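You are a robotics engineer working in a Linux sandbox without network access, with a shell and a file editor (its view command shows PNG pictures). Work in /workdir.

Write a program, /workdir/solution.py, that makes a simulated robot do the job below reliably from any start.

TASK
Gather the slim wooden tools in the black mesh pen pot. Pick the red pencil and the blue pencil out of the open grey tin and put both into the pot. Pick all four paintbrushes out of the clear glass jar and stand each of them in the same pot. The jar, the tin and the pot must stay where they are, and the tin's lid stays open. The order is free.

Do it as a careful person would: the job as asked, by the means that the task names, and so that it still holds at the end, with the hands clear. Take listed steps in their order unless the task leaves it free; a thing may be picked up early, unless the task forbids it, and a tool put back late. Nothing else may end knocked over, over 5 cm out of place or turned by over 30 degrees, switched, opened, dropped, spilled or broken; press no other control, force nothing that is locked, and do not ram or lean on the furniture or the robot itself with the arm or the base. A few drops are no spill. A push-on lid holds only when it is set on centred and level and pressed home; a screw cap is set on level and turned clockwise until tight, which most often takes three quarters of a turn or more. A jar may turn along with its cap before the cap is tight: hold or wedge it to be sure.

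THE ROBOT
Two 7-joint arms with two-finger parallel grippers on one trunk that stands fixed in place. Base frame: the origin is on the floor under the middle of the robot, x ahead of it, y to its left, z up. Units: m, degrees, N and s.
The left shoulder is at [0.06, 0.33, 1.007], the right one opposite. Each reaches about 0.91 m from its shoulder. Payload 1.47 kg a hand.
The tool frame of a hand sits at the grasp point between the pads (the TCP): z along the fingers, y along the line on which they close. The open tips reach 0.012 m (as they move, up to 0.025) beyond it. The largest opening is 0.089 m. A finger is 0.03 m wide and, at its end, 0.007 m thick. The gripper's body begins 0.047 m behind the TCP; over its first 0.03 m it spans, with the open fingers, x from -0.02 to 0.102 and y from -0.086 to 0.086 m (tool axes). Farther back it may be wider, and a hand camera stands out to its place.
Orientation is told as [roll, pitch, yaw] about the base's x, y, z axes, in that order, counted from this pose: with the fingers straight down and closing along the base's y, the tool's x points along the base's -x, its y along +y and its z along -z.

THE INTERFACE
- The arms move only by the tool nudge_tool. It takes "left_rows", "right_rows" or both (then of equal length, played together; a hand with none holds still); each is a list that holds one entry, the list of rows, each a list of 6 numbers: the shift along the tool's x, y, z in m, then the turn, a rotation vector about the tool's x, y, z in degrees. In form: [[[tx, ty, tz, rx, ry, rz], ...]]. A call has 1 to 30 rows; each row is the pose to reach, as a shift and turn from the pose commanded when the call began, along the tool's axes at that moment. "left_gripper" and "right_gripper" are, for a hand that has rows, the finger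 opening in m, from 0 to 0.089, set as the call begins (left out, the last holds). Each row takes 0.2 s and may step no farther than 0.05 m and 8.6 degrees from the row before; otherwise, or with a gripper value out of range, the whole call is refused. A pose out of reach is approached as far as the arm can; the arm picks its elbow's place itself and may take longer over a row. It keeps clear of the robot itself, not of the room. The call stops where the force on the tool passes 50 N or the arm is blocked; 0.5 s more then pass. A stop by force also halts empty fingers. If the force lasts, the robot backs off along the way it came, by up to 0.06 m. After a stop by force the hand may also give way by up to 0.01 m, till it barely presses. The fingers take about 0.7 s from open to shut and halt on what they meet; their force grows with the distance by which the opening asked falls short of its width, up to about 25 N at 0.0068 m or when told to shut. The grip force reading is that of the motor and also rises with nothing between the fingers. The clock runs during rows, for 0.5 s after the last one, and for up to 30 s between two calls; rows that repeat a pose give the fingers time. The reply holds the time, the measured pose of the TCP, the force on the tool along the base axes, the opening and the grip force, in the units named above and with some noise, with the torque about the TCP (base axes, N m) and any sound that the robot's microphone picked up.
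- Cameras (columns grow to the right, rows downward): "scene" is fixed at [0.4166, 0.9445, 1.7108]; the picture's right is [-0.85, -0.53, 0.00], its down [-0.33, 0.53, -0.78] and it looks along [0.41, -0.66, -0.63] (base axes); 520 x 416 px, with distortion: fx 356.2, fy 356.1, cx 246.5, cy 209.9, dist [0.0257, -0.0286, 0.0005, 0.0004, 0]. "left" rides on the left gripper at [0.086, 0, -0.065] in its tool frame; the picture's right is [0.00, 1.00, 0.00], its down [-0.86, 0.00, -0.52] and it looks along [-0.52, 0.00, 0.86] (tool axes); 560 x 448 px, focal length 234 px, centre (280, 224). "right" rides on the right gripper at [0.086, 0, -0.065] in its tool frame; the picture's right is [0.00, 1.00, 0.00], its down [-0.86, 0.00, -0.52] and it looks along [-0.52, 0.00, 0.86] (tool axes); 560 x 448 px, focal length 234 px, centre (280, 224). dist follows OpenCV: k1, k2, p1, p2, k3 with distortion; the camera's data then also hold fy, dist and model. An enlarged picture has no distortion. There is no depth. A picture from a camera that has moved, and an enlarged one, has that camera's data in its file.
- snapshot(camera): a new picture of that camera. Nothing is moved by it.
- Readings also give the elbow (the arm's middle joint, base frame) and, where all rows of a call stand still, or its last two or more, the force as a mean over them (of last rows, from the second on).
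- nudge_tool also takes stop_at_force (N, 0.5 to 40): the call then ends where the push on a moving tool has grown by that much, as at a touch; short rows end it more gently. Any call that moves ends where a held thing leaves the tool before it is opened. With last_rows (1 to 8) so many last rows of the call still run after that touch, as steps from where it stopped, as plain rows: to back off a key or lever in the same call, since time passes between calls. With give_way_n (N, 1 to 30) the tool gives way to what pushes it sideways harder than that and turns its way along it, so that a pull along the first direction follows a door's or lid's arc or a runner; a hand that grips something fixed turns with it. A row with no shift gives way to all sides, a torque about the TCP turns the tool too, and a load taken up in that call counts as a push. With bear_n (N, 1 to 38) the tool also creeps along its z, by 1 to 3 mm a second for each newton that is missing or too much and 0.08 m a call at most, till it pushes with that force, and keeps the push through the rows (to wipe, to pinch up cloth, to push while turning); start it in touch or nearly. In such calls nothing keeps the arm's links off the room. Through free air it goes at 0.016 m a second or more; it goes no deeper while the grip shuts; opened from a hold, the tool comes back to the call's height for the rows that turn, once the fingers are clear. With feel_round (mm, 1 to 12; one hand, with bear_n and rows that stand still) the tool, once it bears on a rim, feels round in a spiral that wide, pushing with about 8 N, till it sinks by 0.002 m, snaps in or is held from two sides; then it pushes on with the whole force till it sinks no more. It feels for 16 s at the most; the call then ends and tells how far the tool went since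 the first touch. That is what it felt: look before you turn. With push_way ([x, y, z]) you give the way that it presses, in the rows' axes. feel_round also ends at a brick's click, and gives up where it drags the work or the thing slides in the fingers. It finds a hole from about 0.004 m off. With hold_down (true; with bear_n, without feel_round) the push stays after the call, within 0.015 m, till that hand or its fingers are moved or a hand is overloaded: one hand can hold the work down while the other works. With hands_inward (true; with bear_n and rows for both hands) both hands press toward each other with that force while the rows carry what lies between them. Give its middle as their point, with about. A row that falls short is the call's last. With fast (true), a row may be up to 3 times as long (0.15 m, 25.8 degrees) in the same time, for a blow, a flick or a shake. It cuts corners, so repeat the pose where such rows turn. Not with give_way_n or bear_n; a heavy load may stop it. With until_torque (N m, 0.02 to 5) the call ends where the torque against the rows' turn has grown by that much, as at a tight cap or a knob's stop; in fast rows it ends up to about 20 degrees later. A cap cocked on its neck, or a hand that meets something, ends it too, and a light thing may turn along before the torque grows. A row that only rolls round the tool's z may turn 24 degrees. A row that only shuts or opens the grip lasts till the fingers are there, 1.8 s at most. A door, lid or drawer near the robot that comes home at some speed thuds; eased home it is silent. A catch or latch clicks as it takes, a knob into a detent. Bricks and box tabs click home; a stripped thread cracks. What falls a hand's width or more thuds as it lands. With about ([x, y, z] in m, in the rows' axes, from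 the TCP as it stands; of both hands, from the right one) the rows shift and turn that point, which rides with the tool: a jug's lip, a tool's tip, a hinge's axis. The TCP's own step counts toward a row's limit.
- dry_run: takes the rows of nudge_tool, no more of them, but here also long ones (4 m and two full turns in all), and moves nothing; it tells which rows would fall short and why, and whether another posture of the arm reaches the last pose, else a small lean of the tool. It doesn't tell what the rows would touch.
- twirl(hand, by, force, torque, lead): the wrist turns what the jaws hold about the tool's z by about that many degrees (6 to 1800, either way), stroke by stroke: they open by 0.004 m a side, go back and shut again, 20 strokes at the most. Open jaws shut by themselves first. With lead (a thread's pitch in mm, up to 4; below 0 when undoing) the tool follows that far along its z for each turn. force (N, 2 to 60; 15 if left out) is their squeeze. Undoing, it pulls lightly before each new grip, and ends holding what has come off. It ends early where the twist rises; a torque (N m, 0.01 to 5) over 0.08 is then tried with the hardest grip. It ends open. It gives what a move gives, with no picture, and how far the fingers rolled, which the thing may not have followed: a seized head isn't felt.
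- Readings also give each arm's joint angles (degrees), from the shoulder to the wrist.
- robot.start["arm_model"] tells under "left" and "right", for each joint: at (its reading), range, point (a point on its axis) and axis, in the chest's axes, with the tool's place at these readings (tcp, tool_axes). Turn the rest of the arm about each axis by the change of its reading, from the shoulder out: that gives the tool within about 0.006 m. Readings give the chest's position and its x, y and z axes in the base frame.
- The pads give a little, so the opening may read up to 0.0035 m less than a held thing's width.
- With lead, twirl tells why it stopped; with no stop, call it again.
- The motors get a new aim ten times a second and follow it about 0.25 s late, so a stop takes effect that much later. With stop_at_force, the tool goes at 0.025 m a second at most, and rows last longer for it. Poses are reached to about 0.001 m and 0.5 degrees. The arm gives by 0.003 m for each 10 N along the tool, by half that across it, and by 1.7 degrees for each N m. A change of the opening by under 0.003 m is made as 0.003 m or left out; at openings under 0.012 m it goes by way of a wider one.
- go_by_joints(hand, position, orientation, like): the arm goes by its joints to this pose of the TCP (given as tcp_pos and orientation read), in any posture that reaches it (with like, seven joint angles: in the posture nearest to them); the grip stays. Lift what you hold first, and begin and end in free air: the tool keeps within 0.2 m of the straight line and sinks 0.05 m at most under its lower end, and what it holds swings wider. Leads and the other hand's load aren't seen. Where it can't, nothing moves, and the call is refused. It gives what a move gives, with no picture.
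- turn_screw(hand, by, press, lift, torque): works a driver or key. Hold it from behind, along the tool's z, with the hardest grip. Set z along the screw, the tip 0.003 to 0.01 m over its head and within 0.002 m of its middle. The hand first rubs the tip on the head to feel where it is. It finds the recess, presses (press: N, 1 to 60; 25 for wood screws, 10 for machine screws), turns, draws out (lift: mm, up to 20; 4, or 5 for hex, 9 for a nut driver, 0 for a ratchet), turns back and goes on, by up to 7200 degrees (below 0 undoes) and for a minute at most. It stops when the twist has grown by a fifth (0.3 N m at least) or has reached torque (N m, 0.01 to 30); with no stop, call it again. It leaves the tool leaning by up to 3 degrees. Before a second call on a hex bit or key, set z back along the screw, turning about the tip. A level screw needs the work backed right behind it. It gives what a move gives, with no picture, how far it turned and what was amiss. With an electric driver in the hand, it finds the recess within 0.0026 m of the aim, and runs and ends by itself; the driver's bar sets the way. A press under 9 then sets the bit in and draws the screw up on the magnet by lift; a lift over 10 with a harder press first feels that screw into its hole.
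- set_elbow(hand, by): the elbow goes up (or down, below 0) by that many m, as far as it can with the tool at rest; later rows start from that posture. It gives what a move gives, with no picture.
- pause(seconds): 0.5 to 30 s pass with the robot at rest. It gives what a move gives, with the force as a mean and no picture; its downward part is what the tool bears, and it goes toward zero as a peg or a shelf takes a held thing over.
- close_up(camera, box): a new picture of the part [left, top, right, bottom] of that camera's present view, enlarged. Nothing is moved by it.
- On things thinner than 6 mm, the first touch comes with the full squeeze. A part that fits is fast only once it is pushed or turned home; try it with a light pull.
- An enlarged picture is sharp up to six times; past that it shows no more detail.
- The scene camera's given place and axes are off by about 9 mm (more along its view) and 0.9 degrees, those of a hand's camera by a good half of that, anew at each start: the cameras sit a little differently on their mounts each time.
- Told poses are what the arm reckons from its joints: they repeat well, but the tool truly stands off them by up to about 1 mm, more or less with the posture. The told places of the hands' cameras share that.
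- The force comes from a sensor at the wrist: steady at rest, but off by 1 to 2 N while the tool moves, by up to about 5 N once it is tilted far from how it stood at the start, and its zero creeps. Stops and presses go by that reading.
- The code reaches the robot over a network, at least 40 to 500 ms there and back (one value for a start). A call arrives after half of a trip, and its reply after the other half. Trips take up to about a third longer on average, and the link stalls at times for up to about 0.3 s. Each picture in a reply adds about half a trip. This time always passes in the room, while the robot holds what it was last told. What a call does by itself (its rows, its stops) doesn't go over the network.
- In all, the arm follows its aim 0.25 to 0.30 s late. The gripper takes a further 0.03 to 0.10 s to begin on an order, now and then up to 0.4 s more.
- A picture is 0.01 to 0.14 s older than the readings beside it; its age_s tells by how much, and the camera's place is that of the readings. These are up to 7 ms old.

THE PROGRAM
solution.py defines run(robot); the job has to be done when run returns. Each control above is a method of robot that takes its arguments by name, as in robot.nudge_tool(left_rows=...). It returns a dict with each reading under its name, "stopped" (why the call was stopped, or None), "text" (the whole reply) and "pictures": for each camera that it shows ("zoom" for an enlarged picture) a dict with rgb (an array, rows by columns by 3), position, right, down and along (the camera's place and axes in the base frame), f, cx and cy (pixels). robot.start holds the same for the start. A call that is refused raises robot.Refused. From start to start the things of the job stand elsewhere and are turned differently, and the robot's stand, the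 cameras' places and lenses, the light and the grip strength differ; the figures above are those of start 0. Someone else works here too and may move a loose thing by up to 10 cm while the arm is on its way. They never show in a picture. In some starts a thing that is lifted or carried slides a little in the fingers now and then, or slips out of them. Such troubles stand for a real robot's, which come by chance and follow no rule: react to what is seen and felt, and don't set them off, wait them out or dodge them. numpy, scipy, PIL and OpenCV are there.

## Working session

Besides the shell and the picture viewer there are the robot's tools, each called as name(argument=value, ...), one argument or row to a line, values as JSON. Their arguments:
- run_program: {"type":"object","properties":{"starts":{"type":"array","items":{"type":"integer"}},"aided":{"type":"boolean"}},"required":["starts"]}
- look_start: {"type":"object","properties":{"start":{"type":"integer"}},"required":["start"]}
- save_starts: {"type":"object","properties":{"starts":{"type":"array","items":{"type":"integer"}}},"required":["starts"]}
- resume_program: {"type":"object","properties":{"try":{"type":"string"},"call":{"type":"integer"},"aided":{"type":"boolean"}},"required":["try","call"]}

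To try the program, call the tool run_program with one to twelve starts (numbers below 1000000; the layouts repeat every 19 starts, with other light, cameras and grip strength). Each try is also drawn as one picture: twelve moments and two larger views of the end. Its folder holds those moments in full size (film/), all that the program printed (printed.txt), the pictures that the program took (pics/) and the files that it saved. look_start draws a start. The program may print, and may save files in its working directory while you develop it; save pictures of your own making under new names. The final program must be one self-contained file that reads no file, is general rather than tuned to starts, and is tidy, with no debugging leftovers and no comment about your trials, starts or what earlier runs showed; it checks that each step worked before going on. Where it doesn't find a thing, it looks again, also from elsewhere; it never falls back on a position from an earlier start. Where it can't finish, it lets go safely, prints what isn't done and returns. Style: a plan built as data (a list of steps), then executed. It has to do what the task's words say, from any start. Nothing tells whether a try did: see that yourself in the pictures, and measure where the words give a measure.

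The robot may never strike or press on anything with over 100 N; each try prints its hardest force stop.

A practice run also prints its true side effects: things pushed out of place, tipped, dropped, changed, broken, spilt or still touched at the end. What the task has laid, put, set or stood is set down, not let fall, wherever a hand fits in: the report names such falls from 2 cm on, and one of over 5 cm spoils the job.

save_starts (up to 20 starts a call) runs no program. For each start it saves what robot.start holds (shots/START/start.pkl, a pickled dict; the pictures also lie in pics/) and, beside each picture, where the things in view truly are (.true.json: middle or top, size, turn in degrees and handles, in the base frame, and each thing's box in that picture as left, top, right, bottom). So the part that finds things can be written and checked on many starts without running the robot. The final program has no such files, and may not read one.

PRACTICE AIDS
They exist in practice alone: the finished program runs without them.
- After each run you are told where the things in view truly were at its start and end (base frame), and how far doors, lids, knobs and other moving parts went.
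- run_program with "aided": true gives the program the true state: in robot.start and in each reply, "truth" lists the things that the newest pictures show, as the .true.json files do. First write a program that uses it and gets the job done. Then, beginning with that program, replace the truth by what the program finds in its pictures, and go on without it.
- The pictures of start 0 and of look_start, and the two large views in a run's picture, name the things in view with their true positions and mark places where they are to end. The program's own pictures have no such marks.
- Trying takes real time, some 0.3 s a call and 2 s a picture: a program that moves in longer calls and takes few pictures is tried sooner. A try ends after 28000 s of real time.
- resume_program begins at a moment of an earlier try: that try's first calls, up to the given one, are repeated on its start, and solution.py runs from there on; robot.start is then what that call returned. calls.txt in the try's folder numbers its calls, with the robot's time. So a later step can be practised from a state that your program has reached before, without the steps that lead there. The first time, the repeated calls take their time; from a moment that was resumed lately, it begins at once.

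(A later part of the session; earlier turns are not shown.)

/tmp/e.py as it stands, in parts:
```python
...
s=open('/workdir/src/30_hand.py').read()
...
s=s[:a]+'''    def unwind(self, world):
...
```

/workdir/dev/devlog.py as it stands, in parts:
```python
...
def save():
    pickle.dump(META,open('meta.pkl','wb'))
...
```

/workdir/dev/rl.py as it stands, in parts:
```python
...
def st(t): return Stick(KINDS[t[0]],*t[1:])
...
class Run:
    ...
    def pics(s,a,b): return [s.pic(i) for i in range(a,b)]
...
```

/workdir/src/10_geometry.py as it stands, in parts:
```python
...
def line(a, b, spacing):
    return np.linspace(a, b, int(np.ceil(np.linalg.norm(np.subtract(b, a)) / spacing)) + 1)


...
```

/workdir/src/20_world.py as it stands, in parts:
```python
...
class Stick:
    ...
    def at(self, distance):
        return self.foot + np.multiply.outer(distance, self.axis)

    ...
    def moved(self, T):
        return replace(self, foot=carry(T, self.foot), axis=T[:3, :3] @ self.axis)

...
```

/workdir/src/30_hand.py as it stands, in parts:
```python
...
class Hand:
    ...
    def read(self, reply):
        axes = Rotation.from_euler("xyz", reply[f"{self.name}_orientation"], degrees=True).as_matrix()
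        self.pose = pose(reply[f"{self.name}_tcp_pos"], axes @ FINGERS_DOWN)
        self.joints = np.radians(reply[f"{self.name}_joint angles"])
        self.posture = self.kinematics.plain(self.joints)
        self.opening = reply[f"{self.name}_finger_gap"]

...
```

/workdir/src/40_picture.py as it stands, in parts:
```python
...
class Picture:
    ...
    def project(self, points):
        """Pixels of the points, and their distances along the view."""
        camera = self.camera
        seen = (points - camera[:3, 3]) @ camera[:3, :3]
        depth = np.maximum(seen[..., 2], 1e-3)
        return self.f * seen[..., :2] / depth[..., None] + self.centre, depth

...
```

```bash
cd /workdir; awk '/== stand paintbrush 1/{p=1} /== stand paintbrush 2/{p=0} p' runs/027_start57/log.txt | grep -E 'grasp|placing|load|TROUBLE|gap 0.00[0-9]* .*stopped' | cut -c1-230; for s in 60 62; do echo; awk '/== stand paintbrush 3/{p=1} /== stand paintbrush 4/{p=0} p' runs/027_start$s/log.txt | grep -E 'grasp|placing|load|TROUBLE|seen in pot|gap 0.00[0-9]* .*stopped' | cut -c1-230; done; echo; tail -n 40 runs/027_start56/log.txt | grep -vE 'play|ELBOW|truth' | cut -c1-200
```

```text
  grasp right c=4.8 at [667, -299, 984] head 43 down 10 q=[-11, 14, -2, 123, 110, 60, 46] | grip 168.0 slant 12.0 way -1 depth 3.8 | red brush 1.10 foot[679, -272, 813] mid[681, -281, 925] lean 5 to -73 (real 502)
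  placing right c=2.6 at [612, -184, 973] head -33 down 34 q=[27, 7, 1, 121, -75, 49, -76] | grip 168.0 slant 12.0 way -1 depth 3.8 | red brush 1.10 foot[559, -184, 807] mid[604, -190, 910] lean 24 to -8 (real 552)
  load grip 198.5 slant 14.5 way -1 depth 3.8 | red brush 0.95 foot[617, -195, 920] mid[658, -199, 1025] lean 22 to -6 | pot [578, -202, 800] 0.60 pic 56
  TROUBLE the pot or the held tool has moved
  placing right c=2.8 at [612, -226, 1003] head -31 down 37 q=[19, 0, 2, 125, -72, 42, -81] | grip 198.5 slant 14.5 way -1 depth 3.8 | red brush 0.95 foot[553, -212, 807] mid[595, -225, 911] lean 23 to -18 (real 609)
  load grip 168.6 slant 14.6 way -1 depth 4.1 | red brush 1.03 foot[622, -235, 979] mid[664, -248, 1083] lean 23 to -18 | pot [578, -203, 800] 0.56 pic 61
  TROUBLE the pot or the held tool has moved
  placing right c=3.6 at [598, -168, 977] head -35 down 29 q=[31, 8, 2, 122, -78, 56, -72] | grip 168.6 slant 14.6 way -1 depth 4.1 | red brush 1.03 foot[559, -184, 807] mid[595, -180, 914] lean 19 to 6 (real 683)
  load grip 177.9 slant 15.3 way -1 depth 5.3 | red brush 0.97 foot[606, -180, 943] mid[641, -175, 1050] lean 18 to 8 | pot [578, -202, 800] 0.60 pic 66
  load grip 193.9 slant 14.6 way -1 depth 3.5 | red brush 0.94 foot[590, -180, 898] mid[627, -177, 1004] lean 19 to 5 | pot [577, -202, 800] 0.57 pic 68
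  TROUBLE the pot or the held tool has moved
  grasp right c=1.7 at [691, -293, 992] head 76 down 32 q=[-21, 30, 9, 87, 57, 73, -106] | grip 168.0 slant 36.0 way 1 depth 5.7 | black brush 0.93 foot[684, -264, 815] mid[691, -273, 926] lean 6 to -52 (real 887)
  placing right c=0.9 at [621, -216, 974] head -3 down 63 q=[15, 4, -2, 121, -15, 29, 27] | grip 168.0 slant 36.0 way 1 depth 5.7 | black brush 0.93 foot[554, -212, 807] mid[605, -215, 908] lean 27 to -3 (real 930)
  load grip 169.6 slant 35.3 way 1 depth 6.7 | black brush 1.15 foot[624, -215, 952] mid[676, -218, 1052] lean 27 to -4 | pot [578, -202, 800] 0.49 pic 86
  load grip 169.2 slant 35.0 way 1 depth 6.0 | black brush 1.18 foot[606, -214, 914] mid[657, -217, 1014] lean 27 to -4 | pot [577, -202, 800] 0.50 pic 88
  load grip 168.7 slant 35.1 way 1 depth 7.1 | black brush 0.92 foot[553, -213, 809] mid[603, -216, 909] lean 27 to -3 | pot [578, -203, 800] 0.42 pic 90

  grasp right c=5.0 at [700, -227, 985] head 85 down 12 q=[-24, 43, 17, 79, 67, 83, -116] | grip 168.0 slant 12.0 way 1 depth 1.7 | blue brush 0.99 foot[689, -203, 812] mid[698, -204, 925] lean 4 to -7 (real 855)
  placing right c=4.4 at [675, 51, 969] head -3 down 38 q=[50, 31, -17, 93, -57, 28, 95] | grip 168.0 slant 12.0 way 1 depth 1.7 | blue brush 0.99 foot[622, 79, 806] mid[670, 60, 906] lean 27 to -22 (real 887)
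  load grip 178.4 slant 11.8 way 1 depth -0.0 | blue brush 1.06 foot[687, 53, 940] mid[736, 34, 1039] lean 28 to -22 | pot [650, 81, 799] 0.46 pic 88
  load grip 167.6 slant 12.0 way 1 depth 0.5 | blue brush 1.05 foot[679, 58, 922] mid[727, 39, 1022] lean 27 to -22 | pot [647, 82, 799] 0.46 pic 90
    play r t=541.2 [681, 50, 986] miss 18.8 0.3 gap 0.0075 F [0.5, 0.7, -0.2] [70, 36, -43, 94, -30, 21, 79] stopped in row 14 (right hand): the force on the tool changed by as much as was asked; the commanded pose now lies on the
  load grip 167.3 slant 9.5 way 1 depth -1.0 | blue brush 1.18 foot[624, 79, 825] mid[676, 59, 923] lean 30 to -21 | pot [642, 82, 799] 0.48 pic 92
  TROUBLE the blue brush did not go down into the pot
  seen in pot red brush 1.16 foot[615, 57, 806] mid[670, 92, 898] lean 35 to 32
  seen in pot black brush 0.98 foot[624, 55, 801] mid[675, 84, 897] lean 31 to 30
  seen in pot blue pencil 0.95 foot[615, 62, 805] mid[651, 90, 878] lean 32 to 37
  seen in pot red pencil 0.92 foot[607, 81, 803] mid[650, 101, 876] lean 33 to 26
  placing right c=5.1 at [654, 122, 968] head 5 down 33 q=[55, 34, -17, 89, -67, 25, 78] | grip 167.3 slant 9.5 way 1 depth -1.0 | blue brush 1.18 foot[616, 73, 806] mid[656, 107, 905] lean 28 to 41 (real 970)
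  load grip 167.4 slant 9.0 way 1 depth -0.2 | blue brush 1.19 foot[672, 123, 950] mid[713, 158, 1049] lean 28 to 40 | pot [644, 84, 799] 0.39 pic 97
  load grip 166.3 slant 9.0 way 1 depth -1.2 | blue brush 1.23 foot[663, 111, 912] mid[703, 146, 1011] lean 28 to 41 | pot [641, 82, 799] 0.48 pic 99
  load grip 166.8 slant 9.4 way 1 depth 0.1 | blue brush 1.00 foot[616, 72, 806] mid[656, 107, 906] lean 28 to 41 | pot [642, 83, 799] 0.48 pic 101
  seen in pot blue brush 1.17 foot[610, 66, 803] mid[654, 104, 899] lean 31 to 40
  seen in pot red brush 1.01 foot[614, 57, 805] mid[670, 92, 897] lean 36 to 32
  seen in pot black brush 1.03 foot[618, 54, 804] mid[673, 84, 898] lean 33 to 28
  seen in pot blue pencil 0.93 foot[612, 60, 806] mid[654, 89, 875] lean 36 to 35
  seen in pot red pencil 0.86 foot[607, 83, 803] mid[649, 102, 876] lean 32 to 24

  grasp right c=4.5 at [649, -227, 998] head 79 down 12 q=[-19, 27, 7, 101, 77, 82, -122] | grip 180.0 slant 12.0 way 1 depth 3.8 | blue brush 0.87 foot[639, -205, 814] mid[648, -206, 927] lean 5 to -7 (real 813)
  placing right c=3.1 at [679, -50, 978] head -12 down 40 q=[39, 22, -11, 102, -62, 31, 81] | grip 180.0 slant 12.0 way 1 depth 3.8 | blue brush 0.87 foot[609, -64, 807] mid[663, -58, 905] lean 29 to 7 (real 848)
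  load grip 182.2 slant 12.0 way 1 depth 4.5 | blue brush 1.00 foot[686, -54, 950] mid[740, -47, 1048] lean 29 to 8 | pot [634, -65, 800] 0.44 pic 88
  load grip 183.4 slant 12.1 way 1 depth 5.6 | blue brush 1.17 foot[665, -58, 913] mid[719, -51, 1011] lean 29 to 8 | pot [634, -65, 800] 0.43 pic 90
    play r t=501.8 [688, -49, 992] miss 14.4 0.3 gap 0.0076 F [2.6, -1.1, 1.0] [66, 28, -44, 102, -38, 23, 65] stopped in row 13 (right hand): the force on the tool changed by as much as was asked; the commanded pose now lies on t
  load grip 183.5 slant 4.1 way 1 depth 4.5 | blue brush 1.01 foot[594, -60, 832] mid[661, -55, 922] lean 37 to 4 | pot [619, -66, 800] 0.54 pic 92
  TROUBLE the blue brush did not go down into the pot
  seen in pot red brush 1.08 foot[584, -76, 805] mid[648, -73, 898] lean 34 to 3
  seen in pot black brush 0.94 foot[587, -77, 808] mid[648, -80, 903] lean 33 to -3
  seen in pot red pencil 0.90 foot[584, -60, 804] mid[634, -53, 874] lean 35 to 8
  seen in pot blue pencil 0.83 foot[615, -79, 795] mid[643, -68, 876] lean 21 to 21
  placing right c=4.6 at [658, -27, 975] head -24 down 24 q=[47, 27, -8, 99, -80, 54, 96] | grip 183.5 slant 4.1 way 1 depth 4.5 | blue brush 1.01 foot[595, -75, 807] mid[644, -50, 905] lean 29 to 26 (real 933)
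  load grip 185.6 slant 6.2 way 1 depth 2.0 | blue brush 0.85 foot[675, -43, 946] mid[720, -17, 1045] lean 28 to 29 | pot [619, -65, 800] 0.34 pic 97
  load grip 196.6 slant 4.9 way 1 depth -0.4 | blue brush 0.92 foot[641, -51, 904] mid[693, -28, 1001] lean 30 to 24 | pot [620, -64, 800] 0.41 pic 99
  load grip 196.8 slant 4.1 way 1 depth 0.5 | blue brush 0.67 foot[593, -73, 809] mid[644, -49, 907] lean 30 to 25 | pot [618, -63, 800] 0.32 pic 101
  seen in pot blue brush 1.01 foot[595, -72, 806] mid[642, -52, 906] lean 27 to 23
  seen in pot red brush 0.93 foot[584, -79, 807] mid[648, -74, 900] lean 34 to 5
  seen in pot black brush 0.98 foot[587, -78, 807] mid[647, -82, 903] lean 32 to -3
  seen in pot red pencil 0.90 foot[586, -56, 806] mid[635, -52, 878] lean 34 to 5
  seen in pot blue pencil 0.80 foot[589, -73, 803] mid[640, -67, 872] lean 36 to 7

  seen in around blue pencil 0.91 foot[717, 23, 804] mid[803, 25, 810] lean 86 to 2
  seen in around blue brush 1.26 foot[899, 28, 816] mid[787, 25, 809] lean 94 to -178
  TROUBLE there is no room to take the blue brush
  vessel pot_score [671, 63, 798] 0.40 pic 283
  seen in pot red brush 1.10 foot[639, 46, 806] mid[701, 66, 898] lean 35 to 17
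  seen in pot black brush 0.97 foot[642, 46, 805] mid[703, 58, 899] lean 34 to 11
  seen in pot red brush 0.92 foot[636, 65, 804] mid[693, 86, 899] lean 33 to 20
  seen in pot blue brush 0.66 foot[666, 45, 776] mid[692, 70, 882] lean 19 to 43
  seen in pot blue brush 0.54 foot[629, 51, 777] mid[679, 64, 877] lean 27 to 15
  seen in pot red pencil 0.84 foot[644, 63, 793] mid[686, 75, 868] lean 30 to 17
  vessel jar_score [626, -209, 798] 0.57 pic 287
== take the hands away (real 2391 s, pic 287)
end real 2397 s
```

```bash
cd /workdir; cat > dev/t_ld.py <<'E'
exec(open('/workdir/dev/rl.py').read())
r=Run(sys.argv[1]); ims=[]
for e in r.events:
    if e['what']=='load' and e['pic'] in map(int,sys.argv[2:]):
        for p in r.pics(e['pic']-2,e['pic'])[:1]:
            im=p.rgb.copy(); s=st(e['found'][0]).moved(e['pose'])
            for d,c in((0,(0,255,0)),(0.165,(255,255,0)),(0.197,(0,255,255)),(0.225,(0,255,0))):
                u=p.project(s.at(d)[None])[0][0]; cv2.line(im,(int(u[0])+8,int(u[1])),(int(u[0])+22,int(u[1])),c,1)
            ims.append(im)
Image.fromarray(np.hstack(ims)).save('/workdir/dev/m.png')
E
python3 dev/t_ld.py runs/027_start57 56 61 68
```

```text
(no output)
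```

View /workdir/dev/m.png

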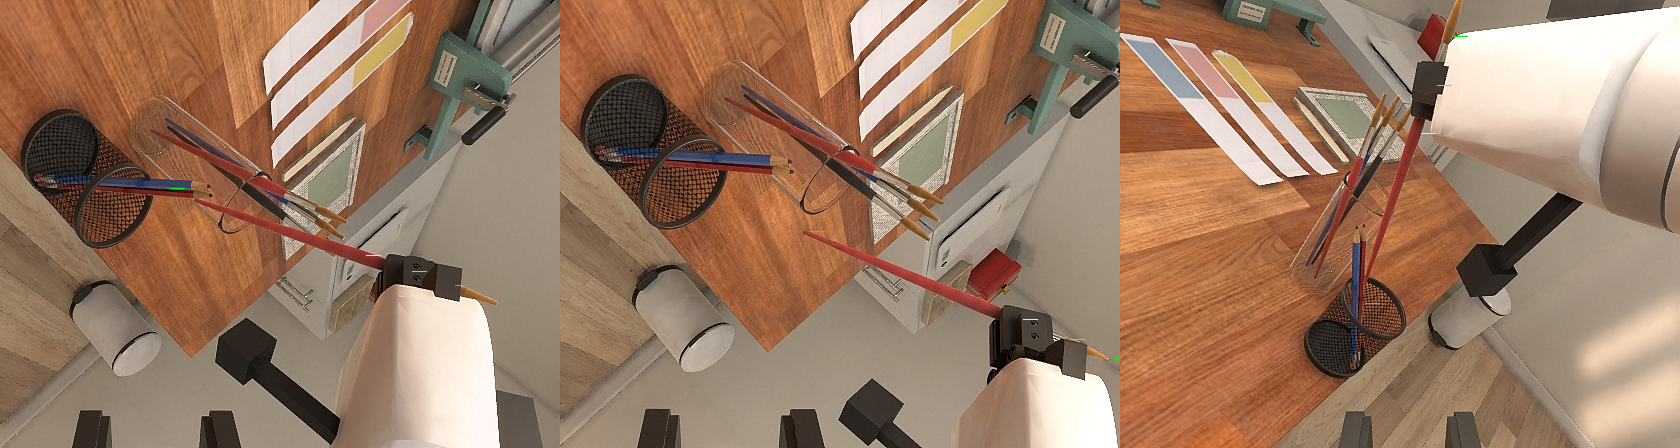

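```bash
cd /workdir; wc -l src/*; cat src/00_head.py src/10_geometry.py src/20_world.py src/30_hand.py
```

```text
   12 src/00_head.py
  166 src/10_geometry.py
  231 src/20_world.py
  223 src/30_hand.py
  207 src/40_picture.py
  162 src/50_find.py
  185 src/55_sticks.py
  279 src/60_choose.py
  392 src/70_job.py
 1857 total
"""Gathers the pencils from the tin and the paintbrushes from the jar in the pen pot."""

import copy
import itertools
from dataclasses import dataclass, replace
from functools import cached_property

import cv2
import numpy as np
from scipy import ndimage, optimize
from scipy.spatial.transform import Rotation

# ---------------------------------------------------------------- geometry

UP = np.array([0.0, 0.0, 1.0])
FINGERS_DOWN = np.diag([-1.0, 1.0, -1.0])


def unit(v):
    v = np.asarray(v, float)
    return v / np.linalg.norm(v, axis=-1, keepdims=True)


def length(v):
    return np.linalg.norm(v, axis=-1)


def lack(have, want):
    return np.maximum(0, want - have)


def level(azimuth):
    """Horizontal unit vector at this azimuth (degrees)."""
    a = np.radians(azimuth)
    return np.stack([np.cos(a), np.sin(a), np.zeros_like(a)], -1)


def azimuth_of(v):
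    return np.degrees(np.arctan2(v[..., 1], v[..., 0]))


def turn(axis, degrees):
    return Rotation.from_rotvec(unit(axis) * np.radians(degrees)).as_matrix()


def angle_between(a, b):
    return np.degrees(np.arccos(np.clip(unit(a) @ unit(b), -1, 1)))


def across(axis):
    """Two unit vectors square to the axis and to each other."""
    u = unit(np.cross(axis, UP if abs(axis[2]) < 0.9 else [1.0, 0.0, 0.0]))
    return u, np.cross(axis, u)


def line(a, b, spacing):
    return np.linspace(a, b, int(np.ceil(np.linalg.norm(np.subtract(b, a)) / spacing)) + 1)


def ring(centre, radius, count):
    return centre + radius * level(np.arange(count) * 360.0 / count)


def pose(position, axes):
    T = np.eye(4)
    T[:3, :3], T[:3, 3] = axes, position
    return T


def frame(position, y, z):
    """Pose with its z axis along z and its y axis as near to y as can be."""
    z = unit(z)
    x = unit(np.cross(y, z))
    return pose(position, np.column_stack([x, np.cross(z, x), z]))


def shifted(T, by):
    return pose(T[:3, 3] + by, T[:3, :3])


def carry(T, points):
    return points @ T[:3, :3].T + T[:3, 3]


def step_between(A, B):
    """Shift (m) and turn (degrees) from pose A to pose B, in A's axes."""
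    D = np.linalg.inv(A) @ B
    return np.r_[D[:3, 3], Rotation.from_matrix(D[:3, :3]).as_rotvec(degrees=True)]


def stepped(A, step):
    return A @ pose(step[:3], Rotation.from_rotvec(step[3:], degrees=True).as_matrix())


def straight(waypoints, shift=0.02, angle=6.0):
    """Poses on straight lines through the waypoints, without the first one."""
    path = []
    for A, B in zip(waypoints, waypoints[1:]):
        step = step_between(A, B)
        n = int(max(1, np.ceil(length(step[:3]) / shift), np.ceil(length(step[3:]) / angle)))
        path += [stepped(A, step * (i + 1) / n) for i in range(n)]
    return path


def pointing(position, heading, tilt, spin=0.0):
    """Fingers tilted from straight down toward the heading; at spin 0 the camera is on top."""
    axes = turn(UP, heading) @ turn([0, 1, 0], -tilt) @ FINGERS_DOWN @ turn(UP, 180 + spin)
    return pose(position, axes)


class Kinematics:
    """One arm's joints, for foreseeing which poses it reaches and where its links go."""

    EASY = np.radians([15, 0, 0, 70, 0, 50, 0])
    WEIGHT = np.array([0.4, 0.3, 1.0, 0.1, 0.6, 0.1, 0.25])

    def __init__(self, start, hand):
        model = start["arm_model"][hand]
        chest = pose(start["chest position"], np.transpose(start["chest axes"]))
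        self.axes = unit(model["axis"]) @ chest[:3, :3].T
        self.points = carry(chest, np.array(model["point"]))
        self.at = np.radians(model["at"])
        self.low, self.high = np.radians(np.transpose(model["range"]) + [[6], [-6]])
        self.low[3] = np.radians(26)   # the arm never stretches out fully
        _, y, z = model["tool_axes"]
        self.tool = chest @ frame(model["tcp"], y, z)
        self.shoulder = self.points[0]

    def plain(self, q):
        """The shoulder holds the upper arm in any place by two sets of angles; this is the plainer one."""
        half_turn = np.pi * np.sign(q[0] - q[2])
        twin = np.r_[q[0] - half_turn, -q[1], q[2] + half_turn, q[3:]]
        return min(q, twin, key=lambda angles: length(angles - self.EASY))

    def forward(self, q):
        """Tool poses, joint points and joint axes for an array of postures."""
        R, t = np.broadcast_to(np.eye(3), (len(q), 3, 3)), np.zeros((len(q), 3))
        points, axes = [], []
        for axis, point, by in zip(self.axes, self.points, (q - self.at).T):
            points.append(R @ point + t)
            axes.append(R @ axis)
            R = R @ Rotation.from_rotvec(by[:, None] * axis).as_matrix()
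            t = points[-1] - R @ point
        T = np.tile(np.eye(4), (len(q), 1, 1))
        T[:, :3, :3], T[:, :3, 3] = R @ self.tool[:3, :3], R @ self.tool[:3, 3] + t
        return T, np.stack(points, 1), np.stack(axes, 1)

    def solve(self, goals, q, rounds, relax=0.0):
        """Postures near q for the goal poses, and which of them are reached."""
        for i in range(rounds + 1):
            T, points, axes = self.forward(q)
            twist = Rotation.from_matrix(goals[:, :3, :3] @ T[:, :3, :3].transpose(0, 2, 1))
            miss = np.hstack([goals[:, :3, 3] - T[:, :3, 3], 0.3 * twist.as_rotvec()])
            if i == rounds:
                return q, length(miss) < 0.002
            J = np.concatenate([np.cross(axes, T[:, None, :3, 3] - points), 0.3 * axes], 2)
            inverse = J @ np.linalg.inv(J.transpose(0, 2, 1) @ J + 1e-4 * np.eye(6))
            drift = (relax if i < rounds - 4 else 0.0) * self.WEIGHT * (self.EASY - q)
            dq = drift + np.einsum("nij,nj->ni", inverse, miss - np.einsum("nij,ni->nj", J, drift))
            dq /= np.maximum(1, np.abs(dq).max(1, keepdims=True) / 0.35)
            q = np.clip(q + dq, self.low, self.high)

    def postures(self, goals):
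        """The easiest posture for each goal pose, and its strain (infinite if out of reach)."""
        seeds = self.EASY + np.radians([[0, 0, 0, 0, 0, 0, roll] for roll in (-110, 0, 110)])
        goals = np.asarray(goals)
        q, reached = self.solve(np.repeat(goals, len(seeds), 0), np.tile(seeds, (len(goals), 1)), 40, 0.5)
        near_limit = np.maximum(0, 0.35 - np.minimum(q - self.low, self.high - q))
        near_limit[:, 5] = np.maximum(0, 0.55 - q[:, 5])   # a nearly straight wrist may flip over
        strain = (q - self.EASY) ** 2 @ self.WEIGHT + 20 * (near_limit ** 2).sum(1)
        strain = np.where(reached & (q[:, 5] > 0.15), strain, np.inf).reshape(len(goals), -1)
        best = strain.argmin(1) + np.arange(len(goals)) * len(seeds)
        return q[best], strain.min(1)

    def follow(self, q, path):
        """The postures along a short path that begins near posture q, or None if it leaves the reach."""
        postures, reached = self.solve(np.array(path), np.tile(q, (len(path), 1)), 8)
        return postures if reached.all() else None
# ---------------------------------------------------------------- the things and the room they take

POT_RADIUS, POT_HEIGHT, POT_FLOOR = 0.040, 0.098, 0.004
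JAR_RADIUS, JAR_HEIGHT = 0.032, 0.150
TIN_DEPTH, TIN_WIDTH, TIN_HEIGHT, TIN_FLOOR = 0.129, 0.189, 0.054, 0.002
LID_ANGLE, LID_DEPTH, LID_WIDTH, LID_THICKNESS = 105.0, 0.134, 0.193, 0.011
TALLEST = 0.250


@dataclass(frozen=True)
class Kind:
    """A sort of tool. Distances run from its foot, the end that goes down into the pot."""
    name: str
    count: int
    length: float
    radius: float
    profile: tuple   # distances, and the radii there
    paint: tuple     # where the painted shaft begins and ends
    mark: tuple      # the material that tells its ends apart, and where that begins and ends
    grips: tuple     # good places to hold it
    colours: tuple   # each as often as it may occur


PENCIL = Kind("pencil", 2, 0.173, 0.0038, profile=((0.0, 0.159, 0.173), (0.0038, 0.0038, 0.001)),
              paint=(0.023, 0.159), mark=("red", 0.0, 0.009), grips=(0.128, 0.116, 0.140), colours=("red", "blue"))
BRUSH = Kind("brush", 4, 0.225, 0.0044, profile=((0.0, 0.06, 0.14, 0.165, 0.225), (0.0013, 0.0033, 0.0044, 0.0035, 0.0025)),
             paint=(0.0, 0.165), mark=("bristle", 0.197, 0.221), grips=(0.168, 0.155, 0.180),
             colours=("red", "blue", "black") * 2)


@dataclass(frozen=True, eq=False)
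class Stick:
    kind: Kind
    colour: str
    foot: np.ndarray
    axis: np.ndarray
    score: float = 0.0

    def at(self, distance):
        return self.foot + np.multiply.outer(distance, self.axis)

    @property
    def top(self):
        return self.at(self.kind.length)

    @property
    def middle(self):
        return self.at(self.kind.length / 2)

    @property
    def name(self):
        return f"{self.colour} {self.kind.name}"

    def moved(self, T):
        return replace(self, foot=carry(T, self.foot), axis=T[:3, :3] @ self.axis)

    def balls(self):
        along = line(0.0, self.kind.length, 0.006)
        return np.column_stack([self.at(along), np.interp(along, *self.kind.profile)])

    def distance(self, points):
        """From the points to its surface."""
        along = np.clip((points - self.foot) @ self.axis, 0, self.kind.length)
        return length(points - self.at(along)) - np.interp(along, *self.kind.profile)

    def stands_in(self, base, radius, height):
        """Whether it reaches from low inside this vessel up through its mouth."""
        ends = sorted([self.foot, self.top], key=lambda end: end[2])
        low, way = ends[0] - base, unit(ends[1] - ends[0])
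        if way[2] < 0.5 or low[2] > height / 2:
            return False
        return max(length(low[:2]), length((low + way * (height - low[2]) / way[2])[:2])) < radius + 0.008


def balls(centres, radius):
    centres = np.reshape(centres, (-1, 3))
    return np.column_stack([centres, np.full(len(centres), radius)])


def lattice(xs, ys, zs):
    return np.stack(np.meshgrid(xs, ys, zs, indexing="ij"), -1)


def fingertip(opening):
    """How far the tips reach beyond the TCP; the fingers swing on parallel links."""
    return np.sqrt(0.055 ** 2 - (opening / 2 - 0.009) ** 2) - 0.030


def hand_balls(opening):
    """The gripper as balls in its tool frame."""
    y, z = opening / 2, fingertip(opening)
    knuckle = [[0, y + 0.014, z - 0.050], [0, y + 0.027, z - 0.062], [0, y + 0.045, z - 0.068], [0, 0.046, -0.075]]
    half = np.vstack([
        balls(lattice(np.linspace(-0.0125, 0.0125, 5), [y + 0.0035], z - np.linspace(0.0035, 0.0375, 7)), 0.0035),
        balls(lattice([-0.004, 0.004], [y + 0.0085], z - np.linspace(0.015, 0.040, 4)), 0.005),
        balls(lattice([-0.008, 0, 0.008], [y + 0.009], [z - 0.046, z - 0.060]), 0.007),
        *[balls(line(a, b, 0.007), 0.007) for a, b in zip(knuckle, knuckle[1:])],
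        balls(lattice([-0.011, 0.003, 0.017], [0.008, 0.025, 0.041], [-0.056]), 0.011),
        balls(lattice([0.002], [0.008, 0.027], [-0.075]), 0.027),
        balls(lattice([0.0], [0.018], [-0.100, -0.125]), 0.037),
        balls([0, 0.045, -0.163], 0.012)])
    middle = np.vstack([
        balls([[-0.042, 0, -0.090], [-0.042, 0, -0.107], [0.089, 0, -0.080]], 0.021),
        balls(line([0.035, 0, -0.120], [0.075, 0, -0.093], 0.016), 0.010),
        balls(line([0, 0, -0.160], [0, 0, -0.270], 0.03), 0.042)])
    return np.vstack([half, half * [1, -1, 1, 1], middle])


def placed(poses, shape):
    """The balls of a shape at each of the poses."""
    poses = np.asarray(poses)
    centres = shape[:, :3] @ poses[:, :3, :3].transpose(0, 2, 1) + poses[:, None, :3, 3]
    return np.concatenate([centres, np.broadcast_to(shape[:, 3:], centres.shape[:2] + (1,))], 2)


def arm_balls(kinematics, postures):
    """Upper arm, forearm and wrist as balls for each posture."""
    points = kinematics.forward(postures)[1]
    shoulder, elbow, wrist, flange = (points[:, None, i] for i in (0, 3, 4, 6))
    t = np.linspace(0, 1, 6)[:, None]
    centres = np.concatenate([shoulder + t * (elbow - shoulder), elbow + t * (wrist - elbow), (wrist + flange) / 2], 1)
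    radii = np.r_[np.full(7, 0.080), np.full(5, 0.065), 0.040]
    return np.concatenate([centres, np.broadcast_to(radii[:, None], centres.shape[:2] + (1,))], 2)


def box_distance(offsets, half):
    beyond = np.abs(offsets) - half
    return length(np.maximum(beyond, 0)) + np.minimum(beyond.max(-1), 0)


def tube_distance(points, base, radius, height, wall):
    out = length(points[..., :2] - base[:2]) - radius + wall / 2
    return box_distance(np.stack([out, points[..., 2] - base[2] - height / 2], -1), [wall / 2, height / 2])


def lid_pose(tin):
    """The middle of the lid's open side: z runs up the lid, x toward its back."""
    hinge = pose([TIN_DEPTH / 2, 0, TIN_HEIGHT], turn([0, 1, 0], LID_ANGLE - 90))
    return tin @ hinge @ pose([-0.0075, 0, LID_DEPTH / 2], np.eye(3))


def walls_distance(points, depth, width, height):
    """From points to a rectangle of thin walls that reach this far up and down from it."""
    outline = box_distance(points[..., :2], [depth / 2, width / 2])
    return box_distance(np.stack([outline, points[..., 2]], -1), [0.001, height])


def tin_distance(points, tin):
    on_lid = carry(np.linalg.inv(lid_pose(tin)), points)[..., ::-1] - LID_THICKNESS / 2 * UP
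    plate = box_distance(on_lid - LID_THICKNESS / 2 * UP, [LID_DEPTH / 2, LID_WIDTH / 2, 0.001])
    lips = walls_distance(on_lid, LID_DEPTH + 0.002, LID_WIDTH, LID_THICKNESS / 2)
    walls = walls_distance(carry(np.linalg.inv(tin), points), TIN_DEPTH + 0.003, TIN_WIDTH + 0.003, TIN_HEIGHT + 0.001)
    return np.minimum(walls, np.minimum(plate, lips))


@dataclass
class World:
    """What is known to stand on the table. The tin's x axis points to its hinge."""
    table: float = None
    pot: np.ndarray = None
    jar: np.ndarray = None
    tin: np.ndarray = None
    sticks: tuple = ()

    def room(self, shapes, table=True):
        """The least free distance around each set of balls."""
        points, gaps = shapes[..., :3], [np.ones(shapes.shape[:-1])]
        if table:
            gaps.append(points[..., 2] - self.table)
        if self.pot is not None:
            gaps.append(tube_distance(points, self.pot, POT_RADIUS, POT_HEIGHT, 0.003))
        if self.jar is not None:
            gaps.append(tube_distance(points, self.jar, JAR_RADIUS, JAR_HEIGHT, 0.003))
        if self.tin is not None:
            gaps.append(tin_distance(points, self.tin))
        gaps += [stick.distance(points) for stick in self.sticks]
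        return (np.min(gaps, 0) - shapes[..., 3]).min(-1)

    def near(self, point, reach):
        """The part of the world that comes within this reach of a point."""
        def within(**part):
            return World(**part).room(balls(point, 0.0), table=False) < reach
        vessels = {name: getattr(self, name) for name in ("pot", "jar", "tin") if within(**{name: getattr(self, name)})}
        return World(self.table, sticks=tuple(s for s in self.sticks if within(sticks=[s])), **vessels)

    def over_tin(self, point):
        return box_distance(carry(np.linalg.inv(self.tin), point)[:2], [TIN_DEPTH / 2, TIN_WIDTH / 2]) < 0

    def floor(self, point):
        """The height of what lies under a point."""
        return self.table + TIN_FLOOR * self.over_tin(point)

    def is_low(self, point):
        """Whether fingers have to go down to the floor to get round a stick at this point."""
        return point[2] - self.floor(point) < 0.009

    def in_tin(self, stick):
        ends = stick.at(np.array([0.006, stick.kind.length - 0.006]))
        return all(self.over_tin(end) and self.is_low(end) for end in ends)

    def in_pot(self, stick):
        return stick.stands_in(self.pot, POT_RADIUS, POT_HEIGHT)

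    def in_jar(self, stick):
        return stick.stands_in(self.jar, JAR_RADIUS, JAR_HEIGHT)

    def astray(self, stick):
        return not (self.in_pot(stick) or (self.in_tin(stick) if stick.kind is PENCIL else self.in_jar(stick)))

    def outside(self, kind):
        """The sticks of this kind that are not in the pot."""
        return [s for s in self.sticks if s.kind is kind and not self.in_pot(s)]

    def missing(self, kind):
        """Whether a tool of this kind may be unaccounted for; in a bunch, one kind can pass for the other."""
        return sum(s.kind is kind for s in self.sticks) < kind.count or len(self.sticks) < PENCIL.count + BRUSH.count

    def without(self, *gone):
        return replace(self, sticks=tuple(s for s in self.sticks if s not in gone))

    def plus(self, *new):
        return replace(self, sticks=self.sticks + new)

    @property
    def potted(self):
        return [s for s in self.sticks if self.in_pot(s)]

    def with_pot_at(self, base):
        """The pot takes along what stands in it."""
        shift = pose(base - self.pot, np.eye(3))
        return replace(self.without(*self.potted), pot=base).plus(*[s.moved(shift) for s in self.potted])
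# ---------------------------------------------------------------- moving a hand

MARGIN = 0.02
LEADS = [(0.0, 0.0), (0.03, 0.0), (0.07, 0.0), (0.03, 0.06), (0.11, 0.0), (0.07, 0.11),   # up, back
         (0.13, 0.06), (0.17, 0.0), (0.0, 0.16), (0.16, 0.14), (0.22, 0.05), (0.24, 0.15)]
UPRIGHT, UNWOUND = np.radians([[-15, 0, 0, 78, 0, 80, 0], [-15, 10, 0, 68, 0, 80, 0]])   # joint angles
WOUND_UP = np.radians(110)
FELL_SHORT = "fell short"
ARM_RAISES = (8, 14, 20)   # an arm that is stretched out can still turn up about its shoulder


class Trouble(Exception):
    """A step did not go as planned."""


class Hand:
    """One arm with its gripper and its camera."""

    def __init__(self, robot, name):
        self.robot, self.name, self.other = robot, name, None
        self.side = 1 if name == "left" else -1
        self.kinematics = Kinematics(robot.start, name)
        self.held = None       # the stick in the fingers, in the tool frame
        self.way_back = None   # while the hand is in among the things, the pose in which it is clear of them
        self.read(robot.start)
        self.aim = self.pose
        first = robot.start["pictures"][name]
        self.mount = np.linalg.inv(self.pose) @ camera_pose(first)
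        self.lens = first["f"], first["cx"], first["cy"], first["rgb"].shape[1], first["rgb"].shape[0]
        self.mount_error, self.cast = np.eye(4), np.zeros(3, np.float32)

    def read(self, reply):
        axes = Rotation.from_euler("xyz", reply[f"{self.name}_orientation"], degrees=True).as_matrix()
        self.pose = pose(reply[f"{self.name}_tcp_pos"], axes @ FINGERS_DOWN)
        self.joints = np.radians(reply[f"{self.name}_joint angles"])
        self.posture = self.kinematics.plain(self.joints)
        self.opening = reply[f"{self.name}_finger_gap"]

    def shape(self):
        """The gripper and what it holds, as balls in the tool frame."""
        return np.vstack([hand_balls(self.opening)] + ([self.held.balls()] if self.held else []))

    def body(self):
        """Arm, gripper and load where they are now."""
        return np.vstack([placed([self.pose], self.shape())[0], arm_balls(self.kinematics, self.posture[None])[0]])

    def play(self, path, opening=None, **options):
        """Goes through the poses, one to a row; returns why it was stopped, if it was."""
        if opening is not None:
            options[f"{self.name}_gripper"] = float(opening)
        for first in range(0, len(path), 20):
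            part = path[first:first + 20]
            options[f"{self.name}_rows"] = [[step_between(self.aim, T).tolist() for T in part]]
            reply = self.robot.nudge_tool(**options)
            options.pop(f"{self.name}_gripper", None)
            self.read(reply)
            log("play", self, reply, part[-1])
            miss = step_between(part[-1], self.pose)
            if reply["stopped"] or length(miss[:3]) > 0.005 or length(miss[3:]) > 3:
                self.aim = self.pose
                return reply["stopped"] or FELL_SHORT
            self.aim = stepped(part[-1], 0.3 * miss)
        return None

    def set_opening(self, opening):
        self.play([self.aim] * 5, opening)

    def room_from_other(self, poses, postures):
        """Free distance to the other arm at each pose."""
        shape, other = self.shape(), self.other.body()
        own = np.concatenate([placed(poses, shape[(shape[:, 3] > 0.006) | (np.arange(len(shape)) % 4 == 0)]),
                              arm_balls(self.kinematics, postures)], 1)
        other = other[(other[:, 3] > 0.015) | (np.arange(len(other)) % 6 == 0)]
        return (length(own[:, :, None, :3] - other[:, :3]) - own[:, :, None, 3] - other[:, 3]).min((1, 2))

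    def room(self, world, poses, postures):
        """Free distance around hand, load and arm at each pose."""
        hand, arm = placed(poses, self.shape()), arm_balls(self.kinematics, postures)
        return np.minimum(world.room(hand), world.room(arm[:, 7:]))

    def can_go(self, reach, goal):
        """Whether the arm gets from a planned pose to the goal in a straight line."""
        return self.kinematics.follow(reach.posture, straight([reach.pose, goal])) is not None

    def leads(self, world, open_air, start, posture):
        """Straight ways from a pose up and back into the open air: (poses, postures), the shortest first."""
        shoulder = self.kinematics.shoulder
        home = unit((shoulder - start[:3, 3]) * [1, 1, 0])
        needed = min(self.room(world, [start], posture[None])[0] - 0.003, MARGIN)
        ends = [shifted(start, up * UP + back * home) for up, back in LEADS]
        ends += [pose(shoulder, turn(np.cross(UP, home), angle)) @ shifted(start, -shoulder) for angle in ARM_RAISES]
        for end in ends:
            path = straight([start, end])
            if open_air.room(placed(path[-1:], self.shape()))[0] >= MARGIN:
                postures = self.kinematics.follow(posture, path)
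                if postures is not None and self.room(world, path, postures).min() >= needed:
                    yield path, postures

    def route(self, world, goal, posture):
        """A clear path to the goal, or None. Where it can, it crosses above anything that may have been moved."""
        apart = min(self.room_from_other([self.aim], self.posture[None])[0] - 0.006, MARGIN)
        for above in (POT_HEIGHT + 0.005 if self.held else TALLEST - MARGIN, 0.0):
            open_air = replace(world, table=world.table + above)
            outs, ins = (list(self.leads(world, open_air, *end)) for end in ((self.aim, self.posture), (goal, posture)))
            for i, j in sorted(itertools.product(range(len(outs)), range(len(ins))), key=sum):
                (rise, rising), (sink, sinking) = outs[i], ins[j]
                swinging = line(rising[-1], sinking[-1], 0.05)
                swing = list(self.kinematics.forward(swinging)[0])
                path, postures = rise + swing + sink[::-1], np.vstack([rising, swinging, sinking[::-1]])
                if (self.room(open_air, swing, swinging).min() >= MARGIN
                        and self.room_from_other(path[::2], postures[::2]).min() >= apart):
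                    return paced([self.aim] + path + [goal], *((0.02, 6.0) if self.held else (0.04, 8.0)))
        return None

    def raise_elbow(self):
        """The elbow sags as the arm moves; the plans count on its being up."""
        (easy,), _ = self.kinematics.postures([self.pose])
        wanted, now = self.kinematics.forward(np.array([easy, self.posture]))[1][:, 3, 2]
        if wanted - now > 0.015:
            reply = self.robot.set_elbow(hand=self.name, by=float(wanted - now))
            self.read(reply)
            log("play", self, reply, self.aim)

    def unwind(self, world):
        """Turns the shoulder back into the middle of its range; with the upper arm upright, that barely moves the hand."""
        upright, goal = self.kinematics.forward(np.array([UPRIGHT, UNWOUND]))[0]
        path = self.route(world, upright, UPRIGHT)
        if path and not self.play(path + [upright]):
            self.raise_elbow()
            angles = Rotation.from_matrix(goal[:3, :3] @ FINGERS_DOWN).as_euler("xyz", degrees=True)
            reply = self.robot.go_by_joints(hand=self.name, position=goal[:3, 3].tolist(), orientation=angles.tolist(),
                                            like=np.degrees(UNWOUND).tolist())
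            self.read(reply)
            log("unwound", self, reply, goal)
            self.aim = self.pose

    def try_travel(self, world, goal, may_unwind=True):
        """Goes to the goal if there is a clear way; tells whether there was."""
        self.raise_elbow()
        (posture,), (strain,) = self.kinematics.postures([goal])
        path = self.route(world, goal, posture) if np.isfinite(strain) else None
        if path is None:
            return False
        stopped = self.play(path + [goal])
        if stopped in (None, FELL_SHORT):
            self.raise_elbow()
            if may_unwind and abs(self.joints[0]) > WOUND_UP:   # the elbow went round the shoulder, not over it
                self.unwind(world)
                return self.try_travel(world, goal, False)
        if stopped:
            raise Trouble(f"the {self.name} hand was stopped on its way")
        return True

    def travel(self, world, goal):
        if not self.try_travel(world, goal):
            log("noroute", self, world, goal)
            raise Trouble(f"there is no clear way for the {self.name} hand")

    def go_straight(self, goal, shift=0.02, **options):
        stopped = self.play(straight([self.aim, goal], shift) + [goal], **options)
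        if stopped:
            raise Trouble(f"the {self.name} hand was stopped on its way")

    def touch(self, goal):
        """Feels its way toward the goal and stays where it first meets something; tells whether it did."""
        stopped = self.play(straight([self.aim, goal], 0.0007), stop_at_force=3)
        self.aim = self.pose
        return bool(stopped)

    def back_out(self):
        goal, self.way_back = self.way_back, None
        if goal is not None:
            self.play(straight([self.aim, goal], 0.015), stop_at_force=10)

    @property
    def camera(self):
        return self.pose @ self.mount @ self.mount_error

    def faces(self, target):
        """Whether the target is well inside the camera's view."""
        return angle_between(target - self.camera[:3, 3], self.camera[:3, 2]) < 35

    def camera_at(self, target, azimuth, elevation, distance, spin):
        """The tool pose from which the camera sees the target clear of the fingers."""
        sight = level(azimuth) * np.cos(np.radians(elevation)) - UP * np.sin(np.radians(elevation))
        axes = pointing(target, azimuth, 90 - elevation, spin)[:3, :3] @ turn([0, 1, 0], 18)
        return pose(target - distance * sight - axes @ self.mount[:3, 3], axes)

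    def go_and_see(self, world, target, azimuth, elevation, distance):
        """Takes the camera as near to this view of the target as it can; tells whether it did."""
        changes = list(itertools.product((0, -15, 15, -30, 30), (0, 12, 24), (0, 0.06), range(-135, 181, 45)))
        goals = np.array([self.camera_at(target, azimuth + a, elevation + e, distance + d, spin)
                          for a, e, d, spin in changes])
        postures, strain = self.kinematics.postures(goals)
        apart = self.room_from_other(goals, postures)
        cost = strain + np.abs(changes)[:, :3] @ [0.1, 0.1, 15] + 0.3 * length(postures - self.posture) + 40 * lack(apart, 0.1)
        cost[np.minimum(self.room(world, goals, postures), apart) < 0.03] = np.inf
        return any(self.try_travel(world, goals[i]) for i in np.argsort(cost)[:12] if np.isfinite(cost[i]))

    def picture(self, points=None):
        """A new picture, enlarged to the part that shows the points if any are given."""
        if points is None:
            return Picture(self.robot.snapshot(camera=self.name)["pictures"][self.name], self, 0.4)
        f, cx, cy, width, height = self.lens
        seen = carry(np.linalg.inv(self.camera), points)
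        pixels = f * seen[:, :2] / np.maximum(seen[:, 2:], 0.01) + [cx, cy]
        size = np.array([width, height])
        half = size / 2 * np.clip(1.1 * (np.ptp(pixels, axis=0) / size).max(), 0.2, 1)
        centre = np.clip((pixels.min(0) + pixels.max(0)) / 2, half, size - half)
        box = np.r_[centre - half, centre + half].round().tolist()
        enlarged = self.robot.close_up(camera=self.name, box=box)["pictures"]["zoom"]
        return Picture(enlarged, self, max(seen[:, 2].mean(), 0.1))


def paced(path, shift, angle):
    """The path in evenly spread rows no longer than this, without its first pose."""
    steps = [step_between(A, B) for A, B in zip(path, path[1:])]
    marks = np.cumsum([0] + [max(length(s[:3]) / shift, length(s[3:]) / angle, 1e-6) for s in steps])
    rows = []
    for mark in np.linspace(0, marks[-1], int(np.ceil(marks[-1])) + 1)[1:]:
        i = min(np.searchsorted(marks, mark), len(steps)) - 1
        rows.append(stepped(path[i], steps[i] * (mark - marks[i]) / (marks[i + 1] - marks[i])))
    return rows
```

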